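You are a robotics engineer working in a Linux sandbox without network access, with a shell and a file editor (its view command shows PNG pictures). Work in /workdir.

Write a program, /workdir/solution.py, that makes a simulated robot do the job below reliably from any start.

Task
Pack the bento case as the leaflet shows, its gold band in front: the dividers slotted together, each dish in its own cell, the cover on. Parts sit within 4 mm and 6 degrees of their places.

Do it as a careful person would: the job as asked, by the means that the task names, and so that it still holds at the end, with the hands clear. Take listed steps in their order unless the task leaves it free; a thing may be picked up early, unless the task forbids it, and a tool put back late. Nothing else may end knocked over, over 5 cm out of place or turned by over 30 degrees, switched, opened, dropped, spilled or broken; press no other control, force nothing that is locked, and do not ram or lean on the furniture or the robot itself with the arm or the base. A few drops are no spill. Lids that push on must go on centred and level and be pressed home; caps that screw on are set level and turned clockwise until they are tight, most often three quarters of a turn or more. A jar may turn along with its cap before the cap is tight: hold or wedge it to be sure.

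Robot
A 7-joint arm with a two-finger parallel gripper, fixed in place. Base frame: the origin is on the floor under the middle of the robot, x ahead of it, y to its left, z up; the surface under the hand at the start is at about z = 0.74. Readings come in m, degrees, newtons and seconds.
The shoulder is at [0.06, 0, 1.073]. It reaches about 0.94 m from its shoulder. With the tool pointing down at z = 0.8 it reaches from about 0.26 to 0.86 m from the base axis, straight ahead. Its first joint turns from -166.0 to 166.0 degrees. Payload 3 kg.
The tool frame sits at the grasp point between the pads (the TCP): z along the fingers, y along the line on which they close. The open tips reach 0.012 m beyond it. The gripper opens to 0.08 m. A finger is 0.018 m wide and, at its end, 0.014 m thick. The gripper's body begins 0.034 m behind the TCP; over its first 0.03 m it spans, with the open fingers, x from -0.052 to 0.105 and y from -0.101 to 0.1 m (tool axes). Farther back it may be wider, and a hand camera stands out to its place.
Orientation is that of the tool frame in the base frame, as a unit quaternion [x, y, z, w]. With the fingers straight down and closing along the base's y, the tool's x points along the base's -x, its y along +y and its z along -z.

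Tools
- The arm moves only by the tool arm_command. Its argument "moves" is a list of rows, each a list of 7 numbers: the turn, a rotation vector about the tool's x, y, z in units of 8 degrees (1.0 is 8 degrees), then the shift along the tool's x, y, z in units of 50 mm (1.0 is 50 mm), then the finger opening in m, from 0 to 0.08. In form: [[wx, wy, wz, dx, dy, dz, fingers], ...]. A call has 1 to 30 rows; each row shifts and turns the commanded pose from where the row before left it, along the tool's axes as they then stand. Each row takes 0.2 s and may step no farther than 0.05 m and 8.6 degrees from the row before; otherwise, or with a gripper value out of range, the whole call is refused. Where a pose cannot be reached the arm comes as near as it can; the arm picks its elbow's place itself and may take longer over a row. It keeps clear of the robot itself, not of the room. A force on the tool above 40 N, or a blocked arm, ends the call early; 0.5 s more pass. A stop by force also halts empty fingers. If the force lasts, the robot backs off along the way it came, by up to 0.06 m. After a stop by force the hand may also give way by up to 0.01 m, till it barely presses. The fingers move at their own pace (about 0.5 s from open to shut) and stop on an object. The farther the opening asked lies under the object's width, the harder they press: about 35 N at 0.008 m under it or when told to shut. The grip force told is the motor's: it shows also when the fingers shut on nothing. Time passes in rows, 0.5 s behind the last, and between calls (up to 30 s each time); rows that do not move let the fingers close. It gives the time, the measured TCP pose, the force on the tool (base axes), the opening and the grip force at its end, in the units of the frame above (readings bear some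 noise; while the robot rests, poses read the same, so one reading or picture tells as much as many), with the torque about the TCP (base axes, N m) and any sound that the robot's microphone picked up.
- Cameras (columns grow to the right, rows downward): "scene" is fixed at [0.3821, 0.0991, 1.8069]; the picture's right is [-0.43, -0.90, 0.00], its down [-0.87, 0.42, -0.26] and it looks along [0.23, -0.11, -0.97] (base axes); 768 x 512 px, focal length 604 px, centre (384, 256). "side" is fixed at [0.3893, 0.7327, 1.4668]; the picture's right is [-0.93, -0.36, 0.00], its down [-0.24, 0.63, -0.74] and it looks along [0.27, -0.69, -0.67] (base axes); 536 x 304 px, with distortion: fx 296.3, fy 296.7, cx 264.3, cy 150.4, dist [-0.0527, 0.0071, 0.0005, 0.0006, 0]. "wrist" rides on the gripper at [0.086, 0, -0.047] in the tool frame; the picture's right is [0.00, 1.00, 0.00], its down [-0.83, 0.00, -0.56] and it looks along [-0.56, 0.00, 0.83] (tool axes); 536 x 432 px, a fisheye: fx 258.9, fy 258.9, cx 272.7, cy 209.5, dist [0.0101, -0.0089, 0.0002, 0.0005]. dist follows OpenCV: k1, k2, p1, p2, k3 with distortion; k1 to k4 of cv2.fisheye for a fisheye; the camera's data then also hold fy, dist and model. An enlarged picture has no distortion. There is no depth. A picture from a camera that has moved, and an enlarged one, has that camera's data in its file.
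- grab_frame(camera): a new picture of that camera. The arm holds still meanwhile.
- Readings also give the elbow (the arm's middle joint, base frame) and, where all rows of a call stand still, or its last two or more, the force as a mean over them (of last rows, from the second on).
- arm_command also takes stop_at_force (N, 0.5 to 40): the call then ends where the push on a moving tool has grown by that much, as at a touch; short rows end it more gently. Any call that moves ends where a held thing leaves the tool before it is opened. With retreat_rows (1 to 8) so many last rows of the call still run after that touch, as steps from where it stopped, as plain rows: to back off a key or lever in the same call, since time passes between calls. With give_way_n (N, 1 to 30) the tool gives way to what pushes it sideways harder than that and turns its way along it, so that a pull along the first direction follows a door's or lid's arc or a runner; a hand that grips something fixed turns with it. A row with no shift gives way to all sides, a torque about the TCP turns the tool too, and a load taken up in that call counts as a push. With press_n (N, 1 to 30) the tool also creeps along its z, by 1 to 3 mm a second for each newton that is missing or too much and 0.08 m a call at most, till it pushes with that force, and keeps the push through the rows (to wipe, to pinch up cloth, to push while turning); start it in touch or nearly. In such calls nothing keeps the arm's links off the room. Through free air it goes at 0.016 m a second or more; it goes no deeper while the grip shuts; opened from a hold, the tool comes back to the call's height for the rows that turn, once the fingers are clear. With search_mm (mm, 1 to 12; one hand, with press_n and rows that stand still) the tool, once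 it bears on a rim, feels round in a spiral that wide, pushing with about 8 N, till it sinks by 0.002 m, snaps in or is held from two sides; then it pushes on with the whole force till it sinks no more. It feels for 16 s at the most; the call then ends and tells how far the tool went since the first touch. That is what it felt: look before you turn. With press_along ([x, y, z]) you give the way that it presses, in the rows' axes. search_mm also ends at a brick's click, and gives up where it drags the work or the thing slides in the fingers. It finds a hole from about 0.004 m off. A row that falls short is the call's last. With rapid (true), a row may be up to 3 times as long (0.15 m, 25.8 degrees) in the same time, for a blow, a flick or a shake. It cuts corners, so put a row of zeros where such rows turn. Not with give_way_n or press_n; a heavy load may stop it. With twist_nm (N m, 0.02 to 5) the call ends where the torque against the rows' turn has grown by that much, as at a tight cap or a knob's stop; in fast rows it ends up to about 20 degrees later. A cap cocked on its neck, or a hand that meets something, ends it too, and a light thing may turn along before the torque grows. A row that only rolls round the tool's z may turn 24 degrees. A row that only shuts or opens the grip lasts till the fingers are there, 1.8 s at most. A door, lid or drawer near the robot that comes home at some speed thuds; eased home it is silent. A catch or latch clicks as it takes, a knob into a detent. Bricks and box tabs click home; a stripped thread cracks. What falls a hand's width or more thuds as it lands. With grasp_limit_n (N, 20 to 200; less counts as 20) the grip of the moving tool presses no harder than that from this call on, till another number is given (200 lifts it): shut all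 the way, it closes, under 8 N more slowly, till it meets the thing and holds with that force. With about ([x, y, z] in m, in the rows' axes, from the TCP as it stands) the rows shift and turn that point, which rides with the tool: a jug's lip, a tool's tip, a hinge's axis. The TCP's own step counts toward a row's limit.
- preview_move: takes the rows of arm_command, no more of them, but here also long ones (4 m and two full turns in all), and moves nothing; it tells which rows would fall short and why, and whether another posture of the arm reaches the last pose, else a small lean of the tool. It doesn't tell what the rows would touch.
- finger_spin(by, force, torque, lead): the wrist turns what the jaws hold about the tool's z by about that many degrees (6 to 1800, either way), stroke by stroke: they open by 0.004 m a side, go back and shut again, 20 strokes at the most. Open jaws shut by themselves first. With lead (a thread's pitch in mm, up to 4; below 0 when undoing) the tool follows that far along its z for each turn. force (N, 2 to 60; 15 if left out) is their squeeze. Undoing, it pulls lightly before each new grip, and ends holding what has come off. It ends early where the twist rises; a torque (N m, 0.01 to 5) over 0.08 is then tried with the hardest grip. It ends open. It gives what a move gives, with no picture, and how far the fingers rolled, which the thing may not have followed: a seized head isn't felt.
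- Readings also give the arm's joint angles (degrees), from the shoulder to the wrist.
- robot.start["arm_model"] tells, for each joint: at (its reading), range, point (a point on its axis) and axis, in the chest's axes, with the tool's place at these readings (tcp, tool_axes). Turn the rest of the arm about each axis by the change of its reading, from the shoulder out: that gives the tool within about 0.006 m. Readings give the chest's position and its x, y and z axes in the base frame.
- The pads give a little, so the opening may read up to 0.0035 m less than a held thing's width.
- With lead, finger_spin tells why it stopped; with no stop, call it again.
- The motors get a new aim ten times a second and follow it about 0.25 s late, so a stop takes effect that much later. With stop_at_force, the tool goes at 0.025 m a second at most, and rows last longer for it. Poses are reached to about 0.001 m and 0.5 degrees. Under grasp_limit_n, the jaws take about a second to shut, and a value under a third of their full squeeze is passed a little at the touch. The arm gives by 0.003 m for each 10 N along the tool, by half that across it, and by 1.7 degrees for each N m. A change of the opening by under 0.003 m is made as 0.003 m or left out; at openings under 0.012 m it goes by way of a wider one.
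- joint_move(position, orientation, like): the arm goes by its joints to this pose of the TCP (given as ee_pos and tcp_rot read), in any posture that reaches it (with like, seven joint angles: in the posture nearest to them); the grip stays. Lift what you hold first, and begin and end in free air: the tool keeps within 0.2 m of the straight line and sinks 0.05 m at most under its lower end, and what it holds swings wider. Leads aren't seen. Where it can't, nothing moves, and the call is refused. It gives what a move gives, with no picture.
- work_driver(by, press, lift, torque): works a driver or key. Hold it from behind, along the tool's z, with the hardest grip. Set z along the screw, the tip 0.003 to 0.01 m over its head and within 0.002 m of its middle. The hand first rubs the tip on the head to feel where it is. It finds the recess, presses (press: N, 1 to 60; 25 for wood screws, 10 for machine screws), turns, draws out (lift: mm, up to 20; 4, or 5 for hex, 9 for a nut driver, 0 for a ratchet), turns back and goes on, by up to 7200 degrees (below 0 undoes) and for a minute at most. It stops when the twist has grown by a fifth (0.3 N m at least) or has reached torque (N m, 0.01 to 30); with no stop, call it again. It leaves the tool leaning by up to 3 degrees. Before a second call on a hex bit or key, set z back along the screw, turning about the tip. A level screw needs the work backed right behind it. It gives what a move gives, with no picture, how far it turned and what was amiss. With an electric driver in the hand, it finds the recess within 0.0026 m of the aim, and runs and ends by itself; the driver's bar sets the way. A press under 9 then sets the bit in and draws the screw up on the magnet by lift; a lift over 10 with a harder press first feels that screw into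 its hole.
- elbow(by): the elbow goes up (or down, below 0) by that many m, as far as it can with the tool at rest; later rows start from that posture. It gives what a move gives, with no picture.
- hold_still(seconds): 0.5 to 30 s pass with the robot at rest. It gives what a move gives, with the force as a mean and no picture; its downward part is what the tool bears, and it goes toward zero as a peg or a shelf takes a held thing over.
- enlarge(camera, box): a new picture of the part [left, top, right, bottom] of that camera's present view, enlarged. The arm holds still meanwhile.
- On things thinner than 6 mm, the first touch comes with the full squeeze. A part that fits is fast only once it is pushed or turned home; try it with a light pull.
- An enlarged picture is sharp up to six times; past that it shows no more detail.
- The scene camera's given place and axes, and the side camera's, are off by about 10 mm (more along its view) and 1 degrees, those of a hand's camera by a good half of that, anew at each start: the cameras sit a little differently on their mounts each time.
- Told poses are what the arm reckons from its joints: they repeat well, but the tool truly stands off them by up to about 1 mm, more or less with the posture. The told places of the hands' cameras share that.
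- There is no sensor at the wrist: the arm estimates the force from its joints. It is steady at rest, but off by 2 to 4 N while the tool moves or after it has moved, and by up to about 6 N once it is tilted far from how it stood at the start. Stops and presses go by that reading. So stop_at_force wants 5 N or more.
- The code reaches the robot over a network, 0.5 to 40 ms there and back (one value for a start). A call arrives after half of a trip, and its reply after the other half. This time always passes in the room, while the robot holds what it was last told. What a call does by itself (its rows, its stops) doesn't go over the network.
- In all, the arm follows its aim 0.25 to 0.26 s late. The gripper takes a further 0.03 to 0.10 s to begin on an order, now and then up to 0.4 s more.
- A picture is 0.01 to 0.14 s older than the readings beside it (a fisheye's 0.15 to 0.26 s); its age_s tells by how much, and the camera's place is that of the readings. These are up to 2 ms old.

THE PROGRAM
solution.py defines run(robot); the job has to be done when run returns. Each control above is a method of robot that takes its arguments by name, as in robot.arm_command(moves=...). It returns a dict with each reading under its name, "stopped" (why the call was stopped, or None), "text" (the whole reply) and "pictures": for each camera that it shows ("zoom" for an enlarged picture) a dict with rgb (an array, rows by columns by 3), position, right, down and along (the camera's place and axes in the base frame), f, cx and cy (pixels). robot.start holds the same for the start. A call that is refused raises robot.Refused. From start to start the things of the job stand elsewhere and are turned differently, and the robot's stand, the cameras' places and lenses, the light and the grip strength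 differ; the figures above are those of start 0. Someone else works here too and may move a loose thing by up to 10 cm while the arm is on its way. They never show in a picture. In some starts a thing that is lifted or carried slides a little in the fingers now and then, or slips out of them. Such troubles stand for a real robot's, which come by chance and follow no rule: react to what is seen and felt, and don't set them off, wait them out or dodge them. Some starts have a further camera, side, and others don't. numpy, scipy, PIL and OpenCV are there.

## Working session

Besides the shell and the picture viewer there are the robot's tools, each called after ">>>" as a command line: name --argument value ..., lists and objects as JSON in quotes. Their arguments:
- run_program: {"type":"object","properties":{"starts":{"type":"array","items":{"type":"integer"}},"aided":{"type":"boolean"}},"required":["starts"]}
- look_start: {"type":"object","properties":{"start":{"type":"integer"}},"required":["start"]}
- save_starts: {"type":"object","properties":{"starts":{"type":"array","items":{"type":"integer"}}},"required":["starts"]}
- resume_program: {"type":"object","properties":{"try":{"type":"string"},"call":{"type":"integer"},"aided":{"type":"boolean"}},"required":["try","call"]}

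Start 0 reads:
clock: 0.0
ee_pos: [0.4577, 0.1081, 1.0487]
tcp_rot: [0.0, 1.0, 0.0, 0.0]
contact_force: [0.0, 0.0, 0.0]
moment: [0.0, 0.0, 0.0]
grip_width: 0.08
finger_force: 0.1
joint angles: [13.4, -22.1, 1.7, 145.3, 0.8, 56.9, 14.6]
elbow: [0.018, -0.008, 1.3972]
chest position: [-0.0001, 0.0, 1.073]
chest axes: [[1.0, 0.0, 0.0], [0.0, 1.0, 0.0], [0.0, 0.0, 1.0]]
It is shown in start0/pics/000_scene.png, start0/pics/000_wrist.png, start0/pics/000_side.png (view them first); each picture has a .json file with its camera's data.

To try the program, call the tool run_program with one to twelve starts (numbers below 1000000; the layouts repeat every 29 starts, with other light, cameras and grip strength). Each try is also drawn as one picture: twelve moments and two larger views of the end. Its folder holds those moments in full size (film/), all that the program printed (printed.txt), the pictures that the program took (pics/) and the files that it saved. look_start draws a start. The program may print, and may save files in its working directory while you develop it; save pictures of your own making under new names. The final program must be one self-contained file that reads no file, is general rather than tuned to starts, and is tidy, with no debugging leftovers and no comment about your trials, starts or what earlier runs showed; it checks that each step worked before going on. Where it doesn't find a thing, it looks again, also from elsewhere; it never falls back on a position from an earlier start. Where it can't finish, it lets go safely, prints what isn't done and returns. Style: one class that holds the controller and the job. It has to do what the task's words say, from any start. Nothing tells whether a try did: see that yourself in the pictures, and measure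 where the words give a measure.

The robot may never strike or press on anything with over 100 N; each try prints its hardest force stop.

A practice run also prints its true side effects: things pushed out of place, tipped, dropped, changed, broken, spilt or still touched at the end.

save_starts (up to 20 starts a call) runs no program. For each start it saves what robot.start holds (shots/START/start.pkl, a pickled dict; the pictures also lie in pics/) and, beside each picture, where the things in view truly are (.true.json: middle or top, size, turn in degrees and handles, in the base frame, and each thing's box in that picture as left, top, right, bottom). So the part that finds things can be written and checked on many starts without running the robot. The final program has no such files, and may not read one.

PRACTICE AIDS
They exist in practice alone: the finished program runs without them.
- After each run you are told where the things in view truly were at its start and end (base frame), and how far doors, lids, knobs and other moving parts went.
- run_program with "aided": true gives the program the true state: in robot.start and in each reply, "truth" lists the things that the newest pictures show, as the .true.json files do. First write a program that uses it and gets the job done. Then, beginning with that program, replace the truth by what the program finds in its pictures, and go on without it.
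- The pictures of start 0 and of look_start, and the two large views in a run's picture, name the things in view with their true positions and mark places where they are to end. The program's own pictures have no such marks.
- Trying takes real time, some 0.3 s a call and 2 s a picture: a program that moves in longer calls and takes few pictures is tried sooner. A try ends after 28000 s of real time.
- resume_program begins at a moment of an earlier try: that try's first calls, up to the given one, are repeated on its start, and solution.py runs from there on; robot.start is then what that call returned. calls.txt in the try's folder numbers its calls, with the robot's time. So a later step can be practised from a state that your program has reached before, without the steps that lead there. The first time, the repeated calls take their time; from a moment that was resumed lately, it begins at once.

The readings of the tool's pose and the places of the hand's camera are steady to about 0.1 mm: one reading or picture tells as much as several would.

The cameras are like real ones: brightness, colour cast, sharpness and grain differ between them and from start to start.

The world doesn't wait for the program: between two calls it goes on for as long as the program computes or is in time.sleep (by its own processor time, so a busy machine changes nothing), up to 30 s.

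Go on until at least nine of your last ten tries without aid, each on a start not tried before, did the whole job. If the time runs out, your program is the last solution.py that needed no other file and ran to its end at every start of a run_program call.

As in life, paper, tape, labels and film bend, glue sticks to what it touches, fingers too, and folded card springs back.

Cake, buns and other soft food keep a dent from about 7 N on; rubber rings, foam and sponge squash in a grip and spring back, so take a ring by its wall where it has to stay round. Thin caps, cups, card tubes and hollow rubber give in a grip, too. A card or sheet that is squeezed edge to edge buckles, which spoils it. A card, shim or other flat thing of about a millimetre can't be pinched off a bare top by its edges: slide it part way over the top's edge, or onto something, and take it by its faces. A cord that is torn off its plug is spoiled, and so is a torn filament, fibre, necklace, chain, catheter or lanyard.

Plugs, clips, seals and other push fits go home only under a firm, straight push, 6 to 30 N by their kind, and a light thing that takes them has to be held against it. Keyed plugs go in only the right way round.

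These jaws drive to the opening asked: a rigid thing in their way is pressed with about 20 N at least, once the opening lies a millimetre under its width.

```bash
cd /workdir; ls -laR . | head -50; cat start0/pics/*.json; nproc; free -g; python3 -c "import numpy, scipy, cv2, PIL; print(numpy.__version__, scipy.__version__, cv2.__version__, PIL.__version__)"; pip list 2>/dev/null
```

```text
.:
total 16
drwxr-xr-x  4 agent agent 4096 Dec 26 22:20 .
drwxr-xr-x 22 root  root  4096 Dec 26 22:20 ..
drwxr-xr-x  2 agent agent 4096 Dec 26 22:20 pics
drwxr-xr-x  3 agent agent 4096 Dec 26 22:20 start0

./pics:
total 8
drwxr-xr-x 2 agent agent 4096 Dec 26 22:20 .
drwxr-xr-x 4 agent agent 4096 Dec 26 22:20 ..

./start0:
total 12
drwxr-xr-x 3 agent agent 4096 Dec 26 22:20 .
drwxr-xr-x 4 agent agent 4096 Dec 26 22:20 ..
drwxr-xr-x 2 agent agent 4096 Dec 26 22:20 pics

./start0/pics:
total 1224
drwxr-xr-x 2 agent agent   4096 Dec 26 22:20 .
drwxr-xr-x 3 agent agent   4096 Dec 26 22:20 ..
-rw-r--r-- 1 agent agent    198 Jan  1  1970 000_scene.json
-rw-r--r-- 1 agent agent 640235 Jan  1  1970 000_scene.png
-rw-r--r-- 1 agent agent    276 Jan  1  1970 000_side.json
-rw-r--r-- 1 agent agent 248674 Jan  1  1970 000_side.png
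-rw-r--r-- 1 agent agent    273 Jan  1  1970 000_wrist.json
-rw-r--r-- 1 agent agent 336399 Jan  1  1970 000_wrist.png
{"position": [0.3821, 0.0991, 1.8069], "right": [-0.4303, -0.9027, 0.0], "down": [-0.8716, 0.4155, -0.2602], "along": [0.2349, -0.112, -0.9656], "f": 604.4, "cx": 384.0, "cy": 256.0, "age_s": 0.031}{"position": [0.3893, 0.7327, 1.4668], "right": [-0.9337, -0.358, 0.0], "down": [-0.2401, 0.6262, -0.7417], "along": [0.2656, -0.6926, -0.6707], "f": 296.3, "cx": 264.3, "cy": 150.4, "fy": 296.7, "dist": [-0.0527, 0.0071, 0.0005, 0.0006, 0], "model": "radial", "age_s": 0.035}{"position": [0.3726, 0.1079, 1.0965], "right": [-0.0004, 1.0, -0.0006], "down": [0.8268, 0.0007, 0.5626], "along": [0.5626, -0.0003, -0.8268], "f": 258.9, "cx": 272.7, "cy": 209.5, "fy": 258.9, "dist": [0.0101, -0.0089, 0.0002, 0.0005], "model": "fisheye", "age_s": 0.243}2
               total        used        free      shared  buff/cache   available
Mem:               3           0           3           0           0           3
Swap:              0           0           0
2.3.5 1.16.1 4.12.0 12.3.0
```

View /workdir/start0/pics/000_scene.png

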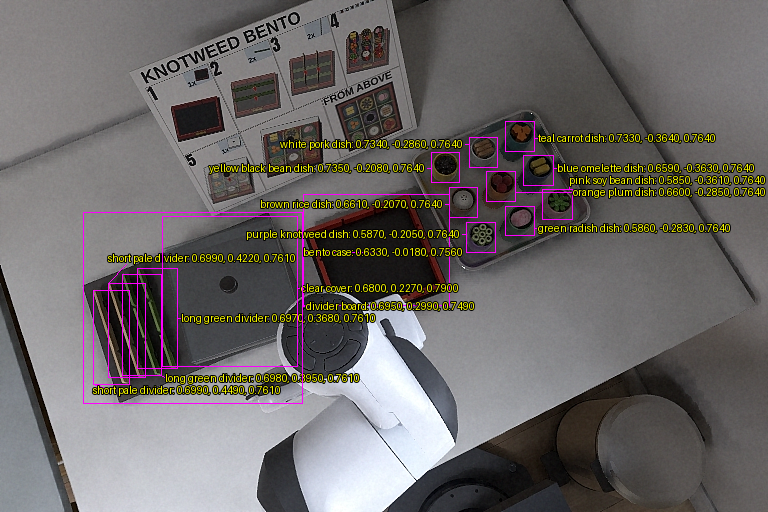

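View /workdir/start0/pics/000_wrist.png

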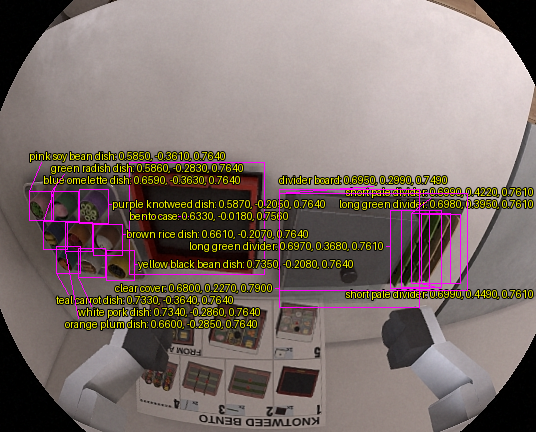

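View /workdir/start0/pics/000_side.png

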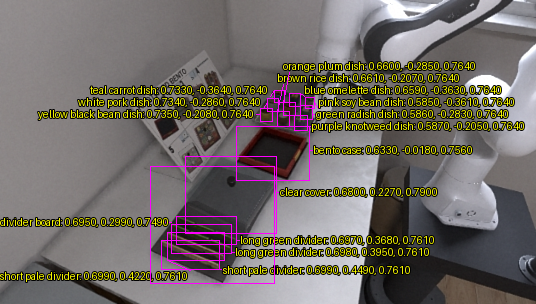

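>>> save_starts --starts '[0,1,2,3,4,5,6,7,8,9,10,11,12,13,14,15,16,17,18,19]'

```text
shots/0: start.pkl, pics/000_scene.true.json, pics/000_wrist.true.json, pics/000_side.true.json
shots/1: start.pkl, pics/000_scene.true.json, pics/000_wrist.true.json, pics/000_side.true.json
shots/2: start.pkl, pics/000_scene.true.json, pics/000_wrist.true.json, pics/000_side.true.json
shots/3: start.pkl, pics/000_scene.true.json, pics/000_wrist.true.json, pics/000_side.true.json
shots/4: start.pkl, pics/000_scene.true.json, pics/000_wrist.true.json, pics/000_side.true.json
shots/5: start.pkl, pics/000_scene.true.json, pics/000_wrist.true.json, pics/000_side.true.json
shots/6: start.pkl, pics/000_scene.true.json, pics/000_wrist.true.json, pics/000_side.true.json
shots/7: start.pkl, pics/000_scene.true.json, pics/000_wrist.true.json, pics/000_side.true.json
shots/8: start.pkl, pics/000_scene.true.json, pics/000_wrist.true.json, pics/000_side.true.json
shots/9: start.pkl, pics/000_scene.true.json, pics/000_wrist.true.json, pics/000_side.true.json
shots/10: start.pkl, pics/000_scene.true.json, pics/000_wrist.true.json, pics/000_side.true.json
shots/11: start.pkl, pics/000_scene.true.json, pics/000_wrist.true.json, pics/000_side.true.json
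shots/12: start.pkl, pics/000_scene.true.json, pics/000_wrist.true.json, pics/000_side.true.json
shots/13: start.pkl, pics/000_scene.true.json, pics/000_wrist.true.json, pics/000_side.true.json
shots/14: start.pkl, pics/000_scene.true.json, pics/000_wrist.true.json, pics/000_side.true.json
shots/15: start.pkl, pics/000_scene.true.json, pics/000_wrist.true.json, pics/000_side.true.json
shots/16: start.pkl, pics/000_scene.true.json, pics/000_wrist.true.json, pics/000_side.true.json
shots/17: start.pkl, pics/000_scene.true.json, pics/000_wrist.true.json, pics/000_side.true.json
shots/18: start.pkl, pics/000_scene.true.json, pics/000_wrist.true.json, pics/000_side.true.json
shots/19: start.pkl, pics/000_scene.true.json, pics/000_wrist.true.json, pics/000_side.true.json
```

```bash
cd /workdir; ls shots/0 shots/0/pics; cat shots/0/pics/000_scene.true.json; echo; python3 -c "
import pickle
d=pickle.load(open('shots/0/start.pkl','rb'))
for k,v in d.items():
    if k=='pictures':
        for c,p in v.items():
            print(c,{a:(b if a!='rgb' else b.shape) for a,b in p.items()})
    else: print(k,repr(v))
"
```

```text
shots/0:
pics
start.pkl

shots/0/pics:
000_scene.json
000_scene.png
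000_scene.true.json
000_side.json
000_side.png
000_side.true.json
000_wrist.json
000_wrist.png
000_wrist.true.json
{"time_s": 0.0, "things": [{"name": "bento case", "centre": [0.633, -0.018, 0.756], "size": [0.21, 0.195, 0.032], "yaw": -95.0, "tilt": 0, "foot_top_z": [0.74, 0.772], "box": [303, 194, 449, 305]}, {"name": "long green divider", "centre": [0.698, 0.395, 0.761], "size": [0.186, 0.004, 0.024], "yaw": -2.0, "tilt": 0, "foot_top_z": [0.749, 0.773], "box": [122, 274, 161, 375]}, {"name": "short pale divider", "centre": [0.699, 0.449, 0.761], "size": [0.171, 0.004, 0.024], "yaw": -2.0, "tilt": 0, "foot_top_z": [0.749, 0.773], "box": [93, 290, 129, 384]}, {"name": "long green divider", "centre": [0.697, 0.368, 0.761], "size": [0.186, 0.004, 0.024], "yaw": -2.0, "tilt": 0, "foot_top_z": [0.749, 0.773], "box": [137, 268, 177, 368]}, {"name": "short pale divider", "centre": [0.699, 0.422, 0.761], "size": [0.171, 0.004, 0.024], "yaw": -2.0, "tilt": 0, "foot_top_z": [0.749, 0.773], "box": [108, 283, 145, 377]}, {"name": "clear cover", "centre": [0.68, 0.227, 0.79], "size": [0.205, 0.19, 0.082], "yaw": 174.0, "tilt": 0, "foot_top_z": [0.749, 0.831], "box": [162, 216, 297, 366]}, {"name": "blue omelette dish", "centre": [0.659, -0.363, 0.764], "size": [0.047, 0.047, 0.045], "yaw": -91.0, "tilt": 0, "foot_top_z": [0.741, 0.786], "box": [523, 155, 553, 185]}, {"name": "yellow black bean dish", "centre": [0.735, -0.208, 0.764], "size": [0.047, 0.047, 0.045], "yaw": -91.0, "tilt": 0, "foot_top_z": [0.741, 0.786], "box": [431, 152, 459, 182]}, {"name": "green radish dish", "centre": [0.586, -0.283, 0.764], "size": [0.047, 0.047, 0.045], "yaw": -91.0, "tilt": 0, "foot_top_z": [0.741, 0.786], "box": [505, 206, 534, 235]}, {"name": "teal carrot dish", "centre": [0.733, -0.364, 0.764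], "size": [0.047, 0.047, 0.045], "yaw": -91.0, "tilt": 0, "foot_top_z": [0.741, 0.786], "box": [505, 121, 534, 151]}, {"name": "purple knotweed dish", "centre": [0.587, -0.205, 0.764], "size": [0.047, 0.047, 0.045], "yaw": -91.0, "tilt": 0, "foot_top_z": [0.741, 0.786], "box": [466, 222, 495, 252]}, {"name": "white pork dish", "centre": [0.734, -0.286, 0.764], "size": [0.047, 0.047, 0.045], "yaw": -91.0, "tilt": 0, "foot_top_z": [0.741, 0.786], "box": [469, 137, 497, 167]}, {"name": "pink soy bean dish", "centre": [0.585, -0.361, 0.764], "size": [0.047, 0.047, 0.045], "yaw": -91.0, "tilt": 0, "foot_top_z": [0.741, 0.786], "box": [542, 189, 572, 219]}, {"name": "brown rice dish", "centre": [0.661, -0.207, 0.764], "size": [0.047, 0.047, 0.045], "yaw": -91.0, "tilt": 0, "foot_top_z": [0.741, 0.786], "box": [449, 187, 477, 217]}, {"name": "orange plum dish", "centre": [0.66, -0.285, 0.764], "size": [0.047, 0.047, 0.045], "yaw": -91.0, "tilt": 0, "foot_top_z": [0.741, 0.786], "box": [486, 171, 515, 201]}, {"name": "divider board", "centre": [0.695, 0.299, 0.749], "size": [0.35, 0.22, 0.018], "yaw": -92.0, "tilt": 0, "foot_top_z": [0.74, 0.758], "box": [83, 212, 302, 403]}]}
stopped None
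text 'clock: 0.0\nee_pos: [0.4577, 0.1081, 1.0487]\ntcp_rot: [0.0, 1.0, 0.0, 0.0]\ncontact_force: [0.0, 0.0, 0.0]\nmoment: [0.0, 0.0, 0.0]\ngrip_width: 0.08\nfinger_force: 0.1\njoint angles: [13.4, -22.1, 1.7, 145.3, 0.8, 56.9, 14.6]\nelbow: [0.018, -0.008, 1.3972]\nchest position: [-0.0001, 0.0, 1.073]\nchest axes: [[1.0, 0.0, 0.0], [0.0, 1.0, 0.0], [0.0, 0.0, 1.0]]'
clock 0.0
ee_pos [0.4577, 0.1081, 1.0487]
tcp_rot [0.0, 1.0, 0.0, 0.0]
contact_force [0.0, 0.0, 0.0]
moment [0.0, 0.0, 0.0]
grip_width 0.08
finger_force 0.1
joint angles [13.4, -22.1, 1.7, 145.3, 0.8, 56.9, 14.6]
elbow [0.018, -0.008, 1.3972]
chest position [-0.0001, 0.0, 1.073]
chest axes [[1.0, 0.0, 0.0], [0.0, 1.0, 0.0], [0.0, 0.0, 1.0]]
scene {'position': array([0.3821, 0.0991, 1.8069]), 'right': array([-0.4303, -0.9027,  0.    ]), 'down': array([-0.8716,  0.4155, -0.2602]), 'along': array([ 0.2349, -0.112 , -0.9656]), 'f': 604.4, 'cx': 384.0, 'cy': 256.0, 'age_s': 0.031, 'rgb': (512, 768, 3)}
wrist {'position': array([0.3726, 0.1079, 1.0965]), 'right': array([-4.e-04,  1.e+00, -6.e-04]), 'down': array([8.268e-01, 7.000e-04, 5.626e-01]), 'along': array([ 5.626e-01, -3.000e-04, -8.268e-01]), 'f': 258.9, 'cx': 272.7, 'cy': 209.5, 'fy': 258.9, 'dist': array([ 0.0101, -0.0089,  0.0002,  0.0005]), 'model': 'fisheye', 'age_s': 0.243, 'rgb': (432, 536, 3)}
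side {'position': array([0.3893, 0.7327, 1.4668]), 'right': array([-0.9337, -0.358 ,  0.    ]), 'down': array([-0.2401,  0.6262, -0.7417]), 'along': array([ 0.2656, -0.6926, -0.6707]), 'f': 296.3, 'cx': 264.3, 'cy': 150.4, 'fy': 296.7, 'dist': array([-0.0527,  0.0071,  0.0005,  0.0006,  0.    ]), 'model': 'radial', 'age_s': 0.035, 'rgb': (304, 536, 3)}
arm_model {'at': [13.42, -22.12, 1.68, 145.27, 0.76, 56.85, 14.59], 'range': [[-164.0, 164.0], [-99.0, 99.0], [-164.0, 164.0], [6.0, 174.0], [-164.0, 164.0], [-33.0, 179.0], [-209.0, 119.0]], 'point': [[0.06, 0.0, 0.0], [0.06, 0.0, 0.0], [-0.0558, -0.0276, 0.2927], [0.018, -0.0075, 0.3238], [0.3725, 0.0857, 0.1829], [0.3725, 0.0857, 0.1829], [0.4577, 0.1079, 0.0759]], 'axis': [[0.0, 0.0, 1.0], [-0.2321, 0.9727, 0.0], [-0.3663, -0.0874, 0.9264], [-0.2585, 0.9659, -0.0111], [0.8103, 0.2106, -0.5468], [-0.2515, 0.9679, 0.0001], [-0.0001, 0.0, -1.0]], 'slides': [False, False, False, False, False, False, False], 'tcp': [0.4577, 0.1079, -0.0241], 'tool_axes': [[-1.0, 0.0003, 0.0001], [0.0003, 1.0, 0.0], [-0.0001, 0.0, -1.0]]}
```

View /workdir/shots/0/pics/000_scene.png

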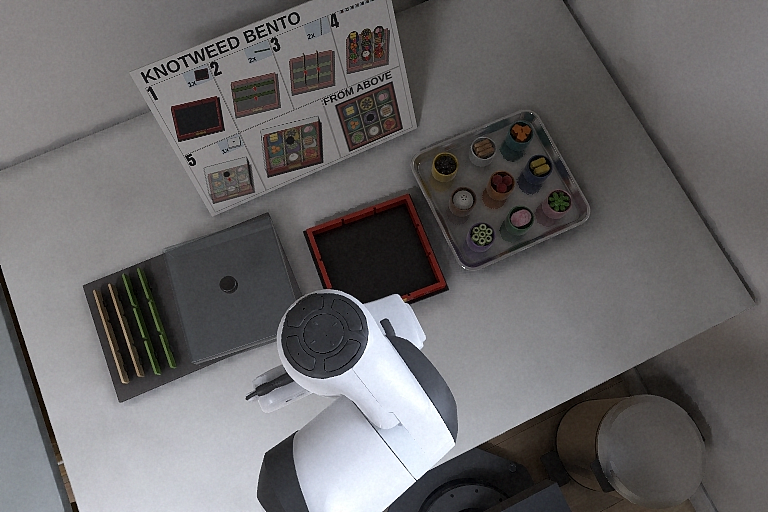

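```bash
cd /workdir; mkdir -p tmp; python3 -c "
import cv2, numpy as np
for k in range(0,20,4):
    ims=[cv2.imread(f'shots/{i}/pics/000_scene.png') for i in range(k,k+4)]
    print([im.shape for im in ims])
    ims=[cv2.resize(im,(768,512)) for im in ims]
    cv2.imwrite(f'tmp/m{k}.png',np.vstack([np.hstack(ims[:2]),np.hstack(ims[2:])]))
"
python3 -c "
import json,pickle
for i in range(20):
    t=json.load(open(f'shots/{i}/pics/000_scene.true.json'))['things']
    d=pickle.load(open(f'shots/{i}/start.pkl','rb'))
    print(i,d['ee_pos'],d['tcp_rot'],d['chest position'],list(d['pictures']))
    for x in t:
        if 'dish' not in x['name']: print('   ',x['name'],x['centre'],x['size'],x['yaw'],x['foot_top_z'])
    print('   ',[(x['name']) for x in t if 'dish' in x['name']], [x['size'] for x in t if 'dish' in x['name']][:1])
" | head -120
```

```text
[(512, 768, 3), (512, 768, 3), (512, 768, 3), (512, 768, 3)]
[(512, 768, 3), (512, 768, 3), (512, 768, 3), (512, 768, 3)]
[(512, 768, 3), (512, 768, 3), (512, 768, 3), (512, 768, 3)]
[(512, 768, 3), (512, 768, 3), (512, 768, 3), (512, 768, 3)]
[(512, 768, 3), (512, 768, 3), (512, 768, 3), (512, 768, 3)]
0 [0.4577, 0.1081, 1.0487] [0.0, 1.0, 0.0, 0.0] [-0.0001, 0.0, 1.073] ['scene', 'wrist', 'side']
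    bento case [0.633, -0.018, 0.756] [0.21, 0.195, 0.032] -95.0 [0.74, 0.772]
    long green divider [0.698, 0.395, 0.761] [0.186, 0.004, 0.024] -2.0 [0.749, 0.773]
    short pale divider [0.699, 0.449, 0.761] [0.171, 0.004, 0.024] -2.0 [0.749, 0.773]
    long green divider [0.697, 0.368, 0.761] [0.186, 0.004, 0.024] -2.0 [0.749, 0.773]
    short pale divider [0.699, 0.422, 0.761] [0.171, 0.004, 0.024] -2.0 [0.749, 0.773]
    clear cover [0.68, 0.227, 0.79] [0.205, 0.19, 0.082] 174.0 [0.749, 0.831]
    divider board [0.695, 0.299, 0.749] [0.35, 0.22, 0.018] -92.0 [0.74, 0.758]
    ['blue omelette dish', 'yellow black bean dish', 'green radish dish', 'teal carrot dish', 'purple knotweed dish', 'white pork dish', 'pink soy bean dish', 'brown rice dish', 'orange plum dish'] [[0.047, 0.047, 0.045]]
1 [0.3943, 0.114, 1.0099] [0.001, 1.0, 0.0, 0.0] [-0.0002, -0.0001, 1.0731] ['scene', 'wrist', 'side']
    bento case [0.537, 0.46, 0.756] [0.21, 0.195, 0.032] -45.0 [0.74, 0.772]
    long green divider [0.252, 0.745, 0.761] [0.186, 0.004, 0.024] 51.0 [0.749, 0.773]
    short pale divider [0.21, 0.779, 0.761] [0.171, 0.004, 0.024] 51.0 [0.749, 0.773]
    long green divider [0.273, 0.728, 0.761] [0.186, 0.004, 0.024] 51.0 [0.749, 0.773]
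    short pale divider [0.231, 0.762, 0.761] [0.171, 0.004, 0.024] 51.0 [0.749, 0.773]
    clear cover [0.377, 0.644, 0.79] [0.205, 0.19, 0.082] -39.0 [0.749, 0.831]
    ['blue omelette dish', 'yellow black bean dish', 'green radish dish', 'teal carrot dish', 'purple knotweed dish', 'white pork dish', 'pink soy bean dish', 'brown rice dish', 'orange plum dish'] [[0.047, 0.047, 0.045]]
2 [0.3379, -0.3476, 1.0512] [0.0, 1.0, 0.001, -0.001] [0.0001, -0.0001, 1.0729] ['scene', 'wrist', 'side']
    bento case [0.647, -0.071, 0.756] [0.21, 0.195, 0.032] -87.0 [0.74, 0.772]
    long green divider [0.707, 0.343, 0.761] [0.186, 0.004, 0.024] -1.0 [0.749, 0.773]
    short pale divider [0.708, 0.397, 0.761] [0.171, 0.004, 0.024] -1.0 [0.749, 0.773]
    long green divider [0.707, 0.316, 0.761] [0.186, 0.004, 0.024] -1.0 [0.749, 0.773]
    short pale divider [0.708, 0.37, 0.761] [0.171, 0.004, 0.024] -1.0 [0.749, 0.773]
    clear cover [0.705, 0.182, 0.79] [0.205, 0.19, 0.082] -91.0 [0.749, 0.831]
    square steel tray [0.654, -0.343, 0.75] [0.27, 0.25, 0.02] -86.0 [0.74, 0.76]
    ['blue omelette dish', 'yellow black bean dish', 'green radish dish', 'teal carrot dish', 'purple knotweed dish', 'white pork dish', 'pink soy bean dish', 'brown rice dish', 'orange plum dish'] [[0.047, 0.047, 0.045]]
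3 [0.4333, -0.2185, 1.0166] [0.0, 1.0, 0.0, 0.0] [-0.0001, 0.0001, 1.073] ['scene', 'wrist', 'side']
    bento case [0.604, -0.008, 0.756] [0.21, 0.195, 0.032] -91.0 [0.74, 0.772]
    long green divider [0.615, 0.396, 0.761] [0.186, 0.004, 0.024] -2.0 [0.749, 0.773]
    short pale divider [0.617, 0.449, 0.761] [0.171, 0.004, 0.024] -2.0 [0.749, 0.773]
    long green divider [0.614, 0.369, 0.761] [0.186, 0.004, 0.024] -2.0 [0.749, 0.773]
    short pale divider [0.616, 0.422, 0.761] [0.171, 0.004, 0.024] -2.0 [0.749, 0.773]
    clear cover [0.609, 0.235, 0.79] [0.205, 0.19, 0.082] -92.0 [0.749, 0.831]
    square steel tray [0.606, -0.284, 0.75] [0.27, 0.25, 0.02] -82.0 [0.74, 0.76]
    ['blue omelette dish', 'yellow black bean dish', 'green radish dish', 'teal carrot dish', 'purple knotweed dish', 'white pork dish', 'pink soy bean dish', 'brown rice dish', 'orange plum dish'] [[0.047, 0.047, 0.045]]
4 [0.4625, -0.0576, 1.0487] [0.0, 1.0, 0.0, 0.0] [0.0, 0.0, 1.073] ['scene', 'wrist', 'side']
    bento case [0.523, 0.456, 0.756] [0.21, 0.195, 0.032] -45.0 [0.74, 0.772]
    long green divider [0.24, 0.735, 0.761] [0.186, 0.004, 0.024] 44.0 [0.749, 0.773]
    short pale divider [0.203, 0.774, 0.761] [0.171, 0.004, 0.024] 44.0 [0.749, 0.773]
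    long green divider [0.259, 0.715, 0.761] [0.186, 0.004, 0.024] 44.0 [0.749, 0.773]
    short pale divider [0.222, 0.754, 0.761] [0.171, 0.004, 0.024] 44.0 [0.749, 0.773]
    clear cover [0.352, 0.619, 0.79] [0.205, 0.19, 0.082] -46.0 [0.749, 0.831]
    ['blue omelette dish', 'yellow black bean dish', 'green radish dish', 'teal carrot dish', 'purple knotweed dish', 'white pork dish', 'pink soy bean dish', 'brown rice dish', 'orange plum dish'] [[0.047, 0.047, 0.045]]
5 [0.3883, 0.133, 1.0807] [0.0, 1.0, 0.0, -0.001] [-0.0, -0.0, 1.073] ['scene', 'wrist', 'side']
    bento case [0.613, -0.115, 0.756] [0.21, 0.195, 0.032] -88.0 [0.74, 0.772]
    long green divider [0.609, 0.298, 0.761] [0.186, 0.004, 0.024] -5.0 [0.749, 0.773]
    short pale divider [0.614, 0.352, 0.761] [0.171, 0.004, 0.024] -5.0 [0.749, 0.773]
    long green divider [0.606, 0.272, 0.761] [0.186, 0.004, 0.024] -5.0 [0.749, 0.773]
    short pale divider [0.612, 0.325, 0.761] [0.171, 0.004, 0.024] -5.0 [0.749, 0.773]
    clear cover [0.594, 0.138, 0.79] [0.205, 0.19, 0.082] -95.0 [0.749, 0.831]
    divider board [0.6, 0.203, 0.749] [0.35, 0.22, 0.018] -95.0 [0.74, 0.758]
    ['blue omelette dish', 'yellow black bean dish', 'green radish dish', 'teal carrot dish', 'purple knotweed dish', 'white pork dish', 'pink soy bean dish', 'brown rice dish', 'orange plum dish'] [[0.047, 0.047, 0.045]]
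6 [0.3324, -0.3522, 1.0814] [0.0, 1.0, 0.002, 0.0] [0.0002, -0.0001, 1.073] ['scene', 'wrist', 'side']
    bento case [0.615, -0.159, 0.756] [0.21, 0.195, 0.032] -87.0 [0.74, 0.772]
    long green divider [0.646, 0.248, 0.761] [0.186, 0.004, 0.024] 0.0 [0.749, 0.773]
    short pale divider [0.646, 0.302, 0.761] [0.171, 0.004, 0.024] 0.0 [0.749, 0.773]
    long green divider [0.646, 0.221, 0.761] [0.186, 0.004, 0.024] 0.0 [0.749, 0.773]
    short pale divider [0.646, 0.275, 0.761] [0.171, 0.004, 0.024] 0.0 [0.749, 0.773]
    clear cover [0.645, 0.087, 0.79] [0.205, 0.19, 0.082] -90.0 [0.749, 0.831]
    ['blue omelette dish', 'yellow black bean dish', 'green radish dish', 'teal carrot dish', 'purple knotweed dish', 'white pork dish', 'pink soy bean dish', 'brown rice dish', 'orange plum dish'] [[0.047, 0.047, 0.045]]
7 [0.5309, -0.0383, 1.0375] [-0.001, 1.0, 0.0, 0.0] [-0.0, -0.0, 1.0729] ['scene', 'wrist', 'side']
    bento case [0.595, -0.108, 0.756] [0.21, 0.195, 0.032] -87.0 [0.74, 0.772]
    long green divider [0.615, 0.301, 0.761] [0.186, 0.004, 0.024] 0.0 [0.749, 0.773]
    short pale divider [0.615, 0.355, 0.761] [0.171, 0.004, 0.024] 0.0 [0.749, 0.773]
    long green divider [0.615, 0.274, 0.761] [0.186, 0.004, 0.024] 0.0 [0.749, 0.773]
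    short pale divider [0.615, 0.328, 0.761] [0.171, 0.004, 0.024] 0.0 [0.749, 0.773]
    clear cover [0.615, 0.14, 0.79] [0.205, 0.19, 0.082] -90.0 [0.749, 0.831]
    divider board [0.615, 0.205, 0.749] [0.35, 0.22, 0.018] -90.0 [0.74, 0.758]
    ['blue omelette dish', 'yellow black bean dish', 'green radish dish', 'teal carrot dish', 'purple knotweed dish', 'white pork dish', 'pink soy bean dish', 'brown rice dish', 'orange plum dish'] [[0.047, 0.047, 0.045]]
8 [0.3553, -0.1714, 1.0411] [0.0, 1.0, 0.0, 0.001] [-0.0001, -0.0, 1.0729] ['scene', 'wrist', 'side']
    bento case [0.644, 0.002, 0.756] [0.21, 0.195, 0.032] -94.0 [0.74, 0.772]
    long green divider [0.647, 0.404, 0.761] [0.186, 0.004, 0.024] 2.0 [0.749, 0.773]
    short pale divider [0.645, 0.458, 0.761] [0.171, 0.004, 0.024] 2.0 [0.749, 0.773]
    long green divider [0.648, 0.377, 0.761] [0.186, 0.004, 0.024] 2.0 [0.749, 0.773]
    short pale divider [0.646, 0.431, 0.761] [0.171, 0.004, 0.024] 2.0 [0.749, 0.773]
    clear cover [0.653, 0.244, 0.79] [0.205, 0.19, 0.082] -88.0 [0.749, 0.831]
    square steel tray [0.663, -0.295, 0.75] [0.27, 0.25, 0.02] -74.0 [0.74, 0.76]
    ['blue omelette dish', 'yellow black bean dish', 'green radish dish', 'teal carrot dish', 'purple knotweed dish', 'white pork dish', 'pink soy bean dish', 'brown rice dish', 'orange plum dish'] [[0.047, 0.047, 0.045]]
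9 [0.4051, -0.1818, 1.0243] [0.001, 1.0, 0.001, 0.0] [-0.0001, 0.0001, 1.0731] ['scene', 'wrist', 'side']
    bento case [0.611, -0.117, 0.756] [0.21, 0.195, 0.032] -87.0 [0.74, 0.772]
    long green divider [0.615, 0.293, 0.761] [0.186, 0.004, 0.024] -4.0 [0.749, 0.773]
    short pale divider [0.619, 0.347, 0.761] [0.171, 0.004, 0.024] -4.0 [0.749, 0.773]
    long green divider [0.613, 0.266, 0.761] [0.186, 0.004, 0.024] -4.0 [0.749, 0.773]
    short pale divider [0.617, 0.32, 0.761] [0.171, 0.004, 0.024] -4.0 [0.749, 0.773]
    clear cover [0.605, 0.133, 0.79] [0.205, 0.19, 0.082] -94.0 [0.749, 0.831]
    square steel tray [0.625, -0.38, 0.75] [0.27, 0.25, 0.02] -90.0 [0.74, 0.76]
    ['blue omelette dish', 'yellow black bean dish', 'green radish dish', 'teal carrot dish', 'purple knotweed dish', 'white pork dish', 'pink soy bean dish', 'brown rice dish', 'orange plum dish'] [[0.047, 0.047, 0.045]]
10 [0.2328, -0.3279, 1.0562] [0.0, 1.0, 0.0, 0.0] [0.0001, -0.0001, 1.073] ['scene', 'wrist', 'side']
    bento case [0.62, 0.005, 0.756] [0.21, 0.195, 0.032] -90.0 [0.74, 0.772]
    long green divider [0.593, 0.403, 0.761] [0.186, 0.004, 0.024] 0.0 [0.749, 0.773]
    short pale divider [0.593, 0.457, 0.761] [0.171, 0.004, 0.024] 0.0 [0.749, 0.773]
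    long green divider [0.593, 0.376, 0.761] [0.186, 0.004, 0.024] 0.0 [0.749, 0.773]
    short pale divider [0.593, 0.43, 0.761] [0.171, 0.004, 0.024] 0.0 [0.749, 0.773]
    clear cover [0.593, 0.242, 0.79] [0.205, 0.19, 0.082] -90.0 [0.749, 0.831]
    ['blue omelette dish', 'yellow black bean dish', 'green radish dish', 'teal carrot dish', 'purple knotweed dish', 'white pork dish', 'pink soy bean dish', 'brown rice dish', 'orange plum dish'] [[0.047, 0.047, 0.045]]
11 [0.5131, 0.2233, 0.9941] [0.0, 1.0, 0.0, 0.0] [0.0, -0.0, 1.073] ['scene', 'wrist', 'side']
    bento case [0.507, 0.493, 0.756] [0.21, 0.195, 0.032] -46.0 [0.74, 0.772]
    long green divider [0.222, 0.782, 0.761] [0.186, 0.004, 0.024] 41.0 [0.749, 0.773]
    short pale divider [0.186, 0.823, 0.761] [0.171, 0.004, 0.024] 41.0 [0.749, 0.773]
    long green divider [0.24, 0.762, 0.761] [0.186, 0.004, 0.024] 41.0 [0.749, 0.773]
    short pale divider [0.204, 0.802, 0.761] [0.171, 0.004, 0.024] 41.0 [0.749, 0.773]
    clear cover [0.328, 0.661, 0.79] [0.205, 0.19, 0.082] -49.0 [0.749, 0.831]
    square steel tray [0.708, 0.314, 0.75] [0.27, 0.25, 0.02] -48.0 [0.74, 0.76]
    ['blue omelette dish', 'yellow black bean dish', 'green radish dish', 'teal carrot dish', 'purple knotweed dish', 'white pork dish', 'pink soy bean dish', 'brown rice dish', 'orange plum dish'] [[0.047, 0.047, 0.045]]
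12 [0.5283, 0.0018, 1.0797] [0.0, 1.0, 0.0, 0.0] [-0.0, -0.0, 1.0731] ['scene', 'wrist', 'side']
    bento case [0.644, -0.051, 0.756] [0.21, 0.195, 0.032] -93.0 [0.74, 0.772]
    long green divider [0.68, 0.354, 0.761] [0.186, 0.004, 0.024] 4.0 [0.749, 0.773]
    short pale divider [0.677, 0.408, 0.761] [0.171, 0.004, 0.024] 4.0 [0.749, 0.773]
    long green divider [0.682, 0.327, 0.761] [0.186, 0.004, 0.024] 4.0 [0.749, 0.773]
    short pale divider [0.678, 0.381, 0.761] [0.171, 0.004, 0.024] 4.0 [0.749, 0.773]
    clear cover [0.691, 0.193, 0.79] [0.205, 0.19, 0.082] -86.0 [0.749, 0.831]
    ['blue omelette dish', 'yellow black bean dish', 'green radish dish', 'teal carrot dish', 'purple knotweed dish', 'white pork dish', 'pink soy bean dish', 'brown rice dish', 'orange plum dish'] [[0.047, 0.047, 0.045]]
13 [0.1858, 0.3394, 0.9982] [0.0, 1.0, 0.0, 0.0] [0.0001, 0.0, 1.0731] ['scene', 'wrist', 'side']
    bento case [0.561, 0.397, 0.756] [0.21, 0.195, 0.032] -50.0 [0.74, 0.772]
    long green divider [0.285, 0.699, 0.761] [0.186, 0.004, 0.024] 46.0 [0.749, 0.773]
    short pale divider [0.246, 0.736, 0.761] [0.171, 0.004, 0.024] 46.0 [0.749, 0.773]
    long green divider [0.305, 0.68, 0.761] [0.186, 0.004, 0.024] 46.0 [0.749, 0.773]
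    short pale divider [0.265, 0.717, 0.761] [0.171, 0.004, 0.024] 46.0 [0.749, 0.773]
    clear cover [0.402, 0.588, 0.79] [0.205, 0.19, 0.082] -44.0 [0.749, 0.831]
    divider board [0.355, 0.633, 0.749] [0.35, 0.22, 0.018] -44.0 [0.74, 0.758]Exception ignored on flushing sys.stdout:
BrokenPipeError: [Errno 32] Broken pipe
```

View /workdir/tmp/m0.png

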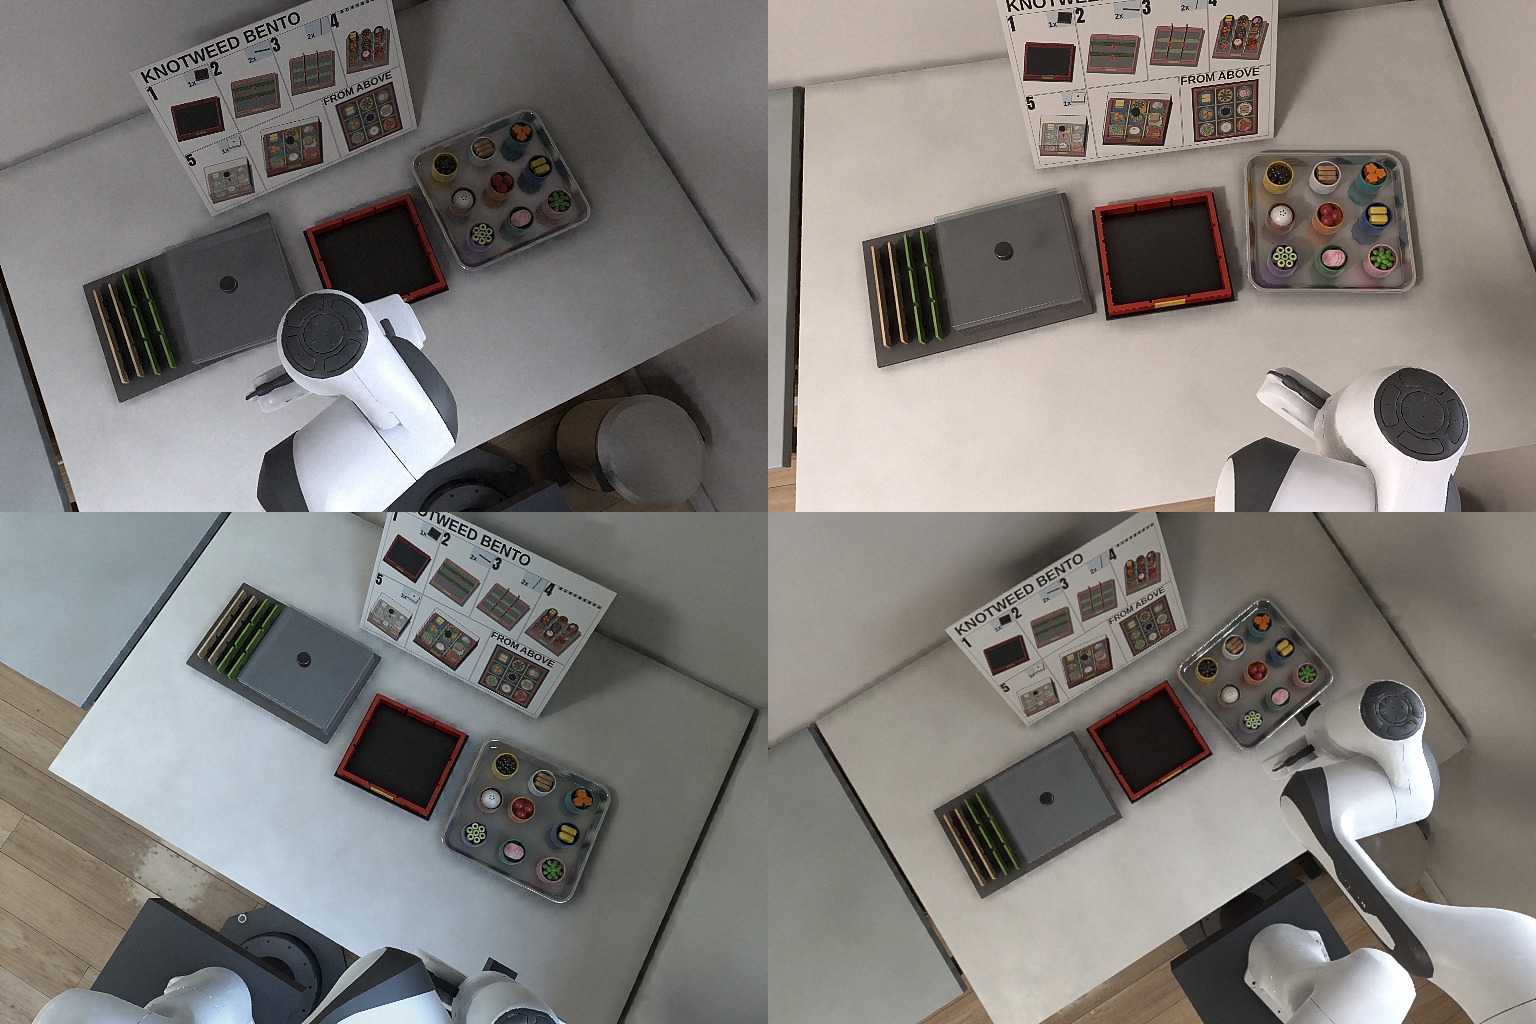

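View /workdir/tmp/m4.png

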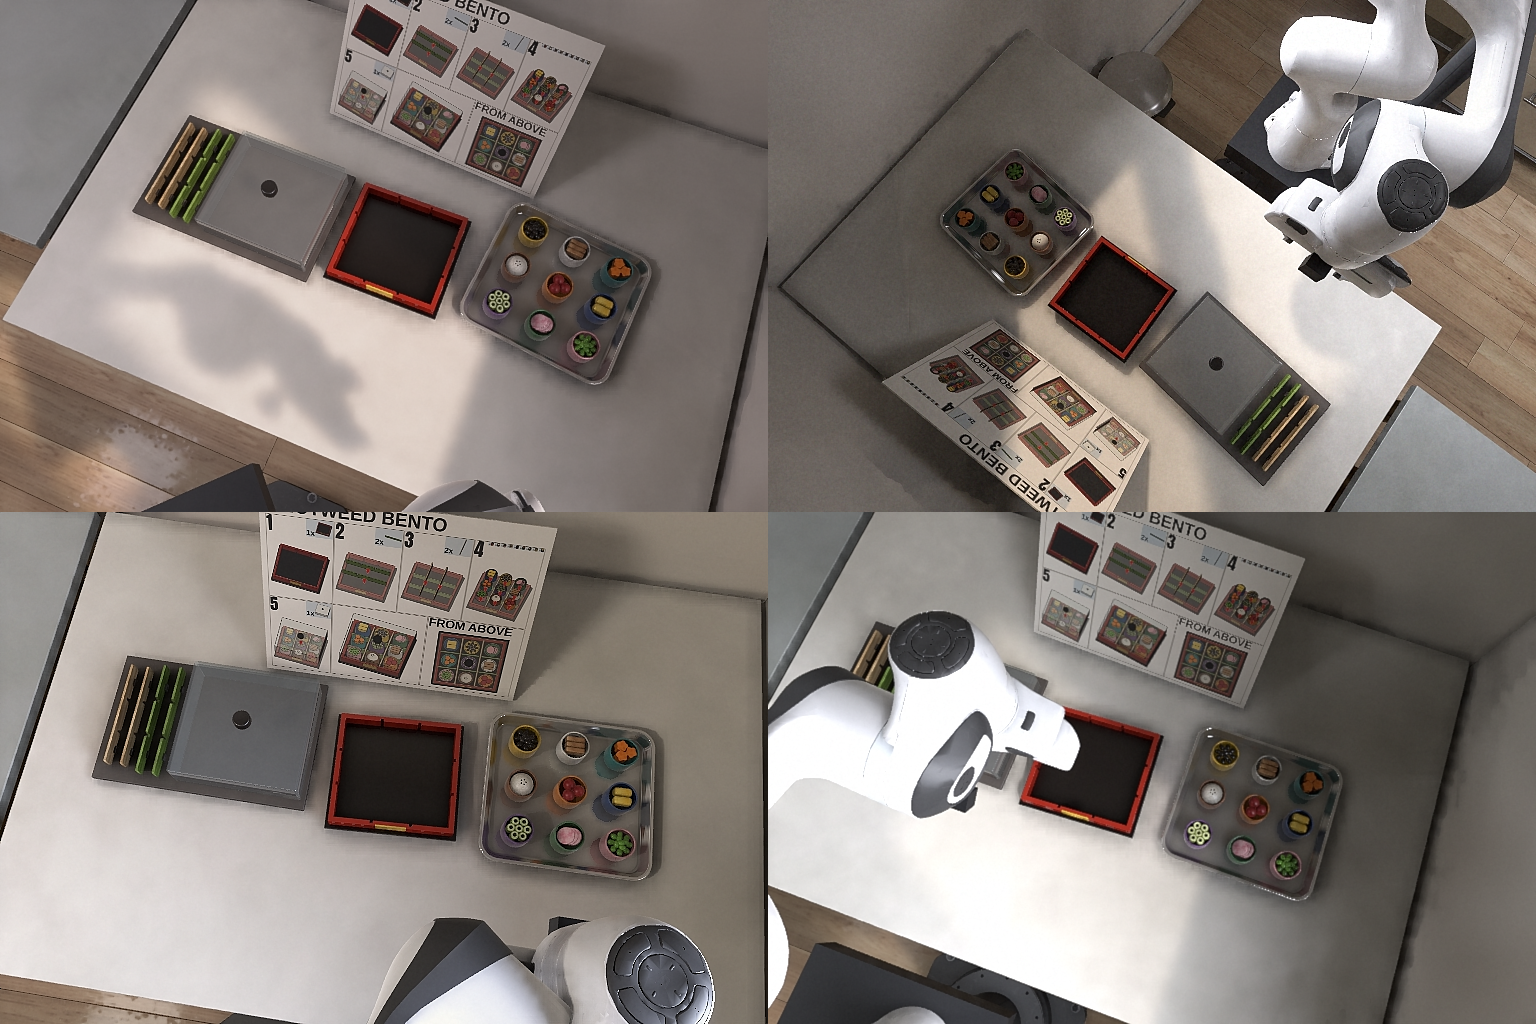

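>>> save_starts --starts '[20,21,22,23,24,25,26,27,28,29,30,31,32,33,34,35,36,37,38,39]'

```text
shots/20: start.pkl, pics/000_scene.true.json, pics/000_wrist.true.json, pics/000_side.true.json
shots/21: start.pkl, pics/000_scene.true.json, pics/000_wrist.true.json, pics/000_side.true.json
shots/22: start.pkl, pics/000_scene.true.json, pics/000_wrist.true.json, pics/000_side.true.json
shots/23: start.pkl, pics/000_scene.true.json, pics/000_wrist.true.json, pics/000_side.true.json
shots/24: start.pkl, pics/000_scene.true.json, pics/000_wrist.true.json, pics/000_side.true.json
shots/25: start.pkl, pics/000_scene.true.json, pics/000_wrist.true.json, pics/000_side.true.json
shots/26: start.pkl, pics/000_scene.true.json, pics/000_wrist.true.json, pics/000_side.true.json
shots/27: start.pkl, pics/000_scene.true.json, pics/000_wrist.true.json, pics/000_side.true.json
shots/28: start.pkl, pics/000_scene.true.json, pics/000_wrist.true.json, pics/000_side.true.json
shots/29: start.pkl, pics/000_scene.true.json, pics/000_wrist.true.json, pics/000_side.true.json
shots/30: start.pkl, pics/000_scene.true.json, pics/000_wrist.true.json, pics/000_side.true.json
shots/31: start.pkl, pics/000_scene.true.json, pics/000_wrist.true.json, pics/000_side.true.json
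shots/32: start.pkl, pics/000_scene.true.json, pics/000_wrist.true.json, pics/000_side.true.json
shots/33: start.pkl, pics/000_scene.true.json, pics/000_wrist.true.json, pics/000_side.true.json
shots/34: start.pkl, pics/000_scene.true.json, pics/000_wrist.true.json, pics/000_side.true.json
shots/35: start.pkl, pics/000_scene.true.json, pics/000_wrist.true.json, pics/000_side.true.json
shots/36: start.pkl, pics/000_scene.true.json, pics/000_wrist.true.json, pics/000_side.true.json
shots/37: start.pkl, pics/000_scene.true.json, pics/000_wrist.true.json, pics/000_side.true.json
shots/38: start.pkl, pics/000_scene.true.json, pics/000_wrist.true.json, pics/000_side.true.json
shots/39: start.pkl, pics/000_scene.true.json, pics/000_wrist.true.json, pics/000_side.true.json
```

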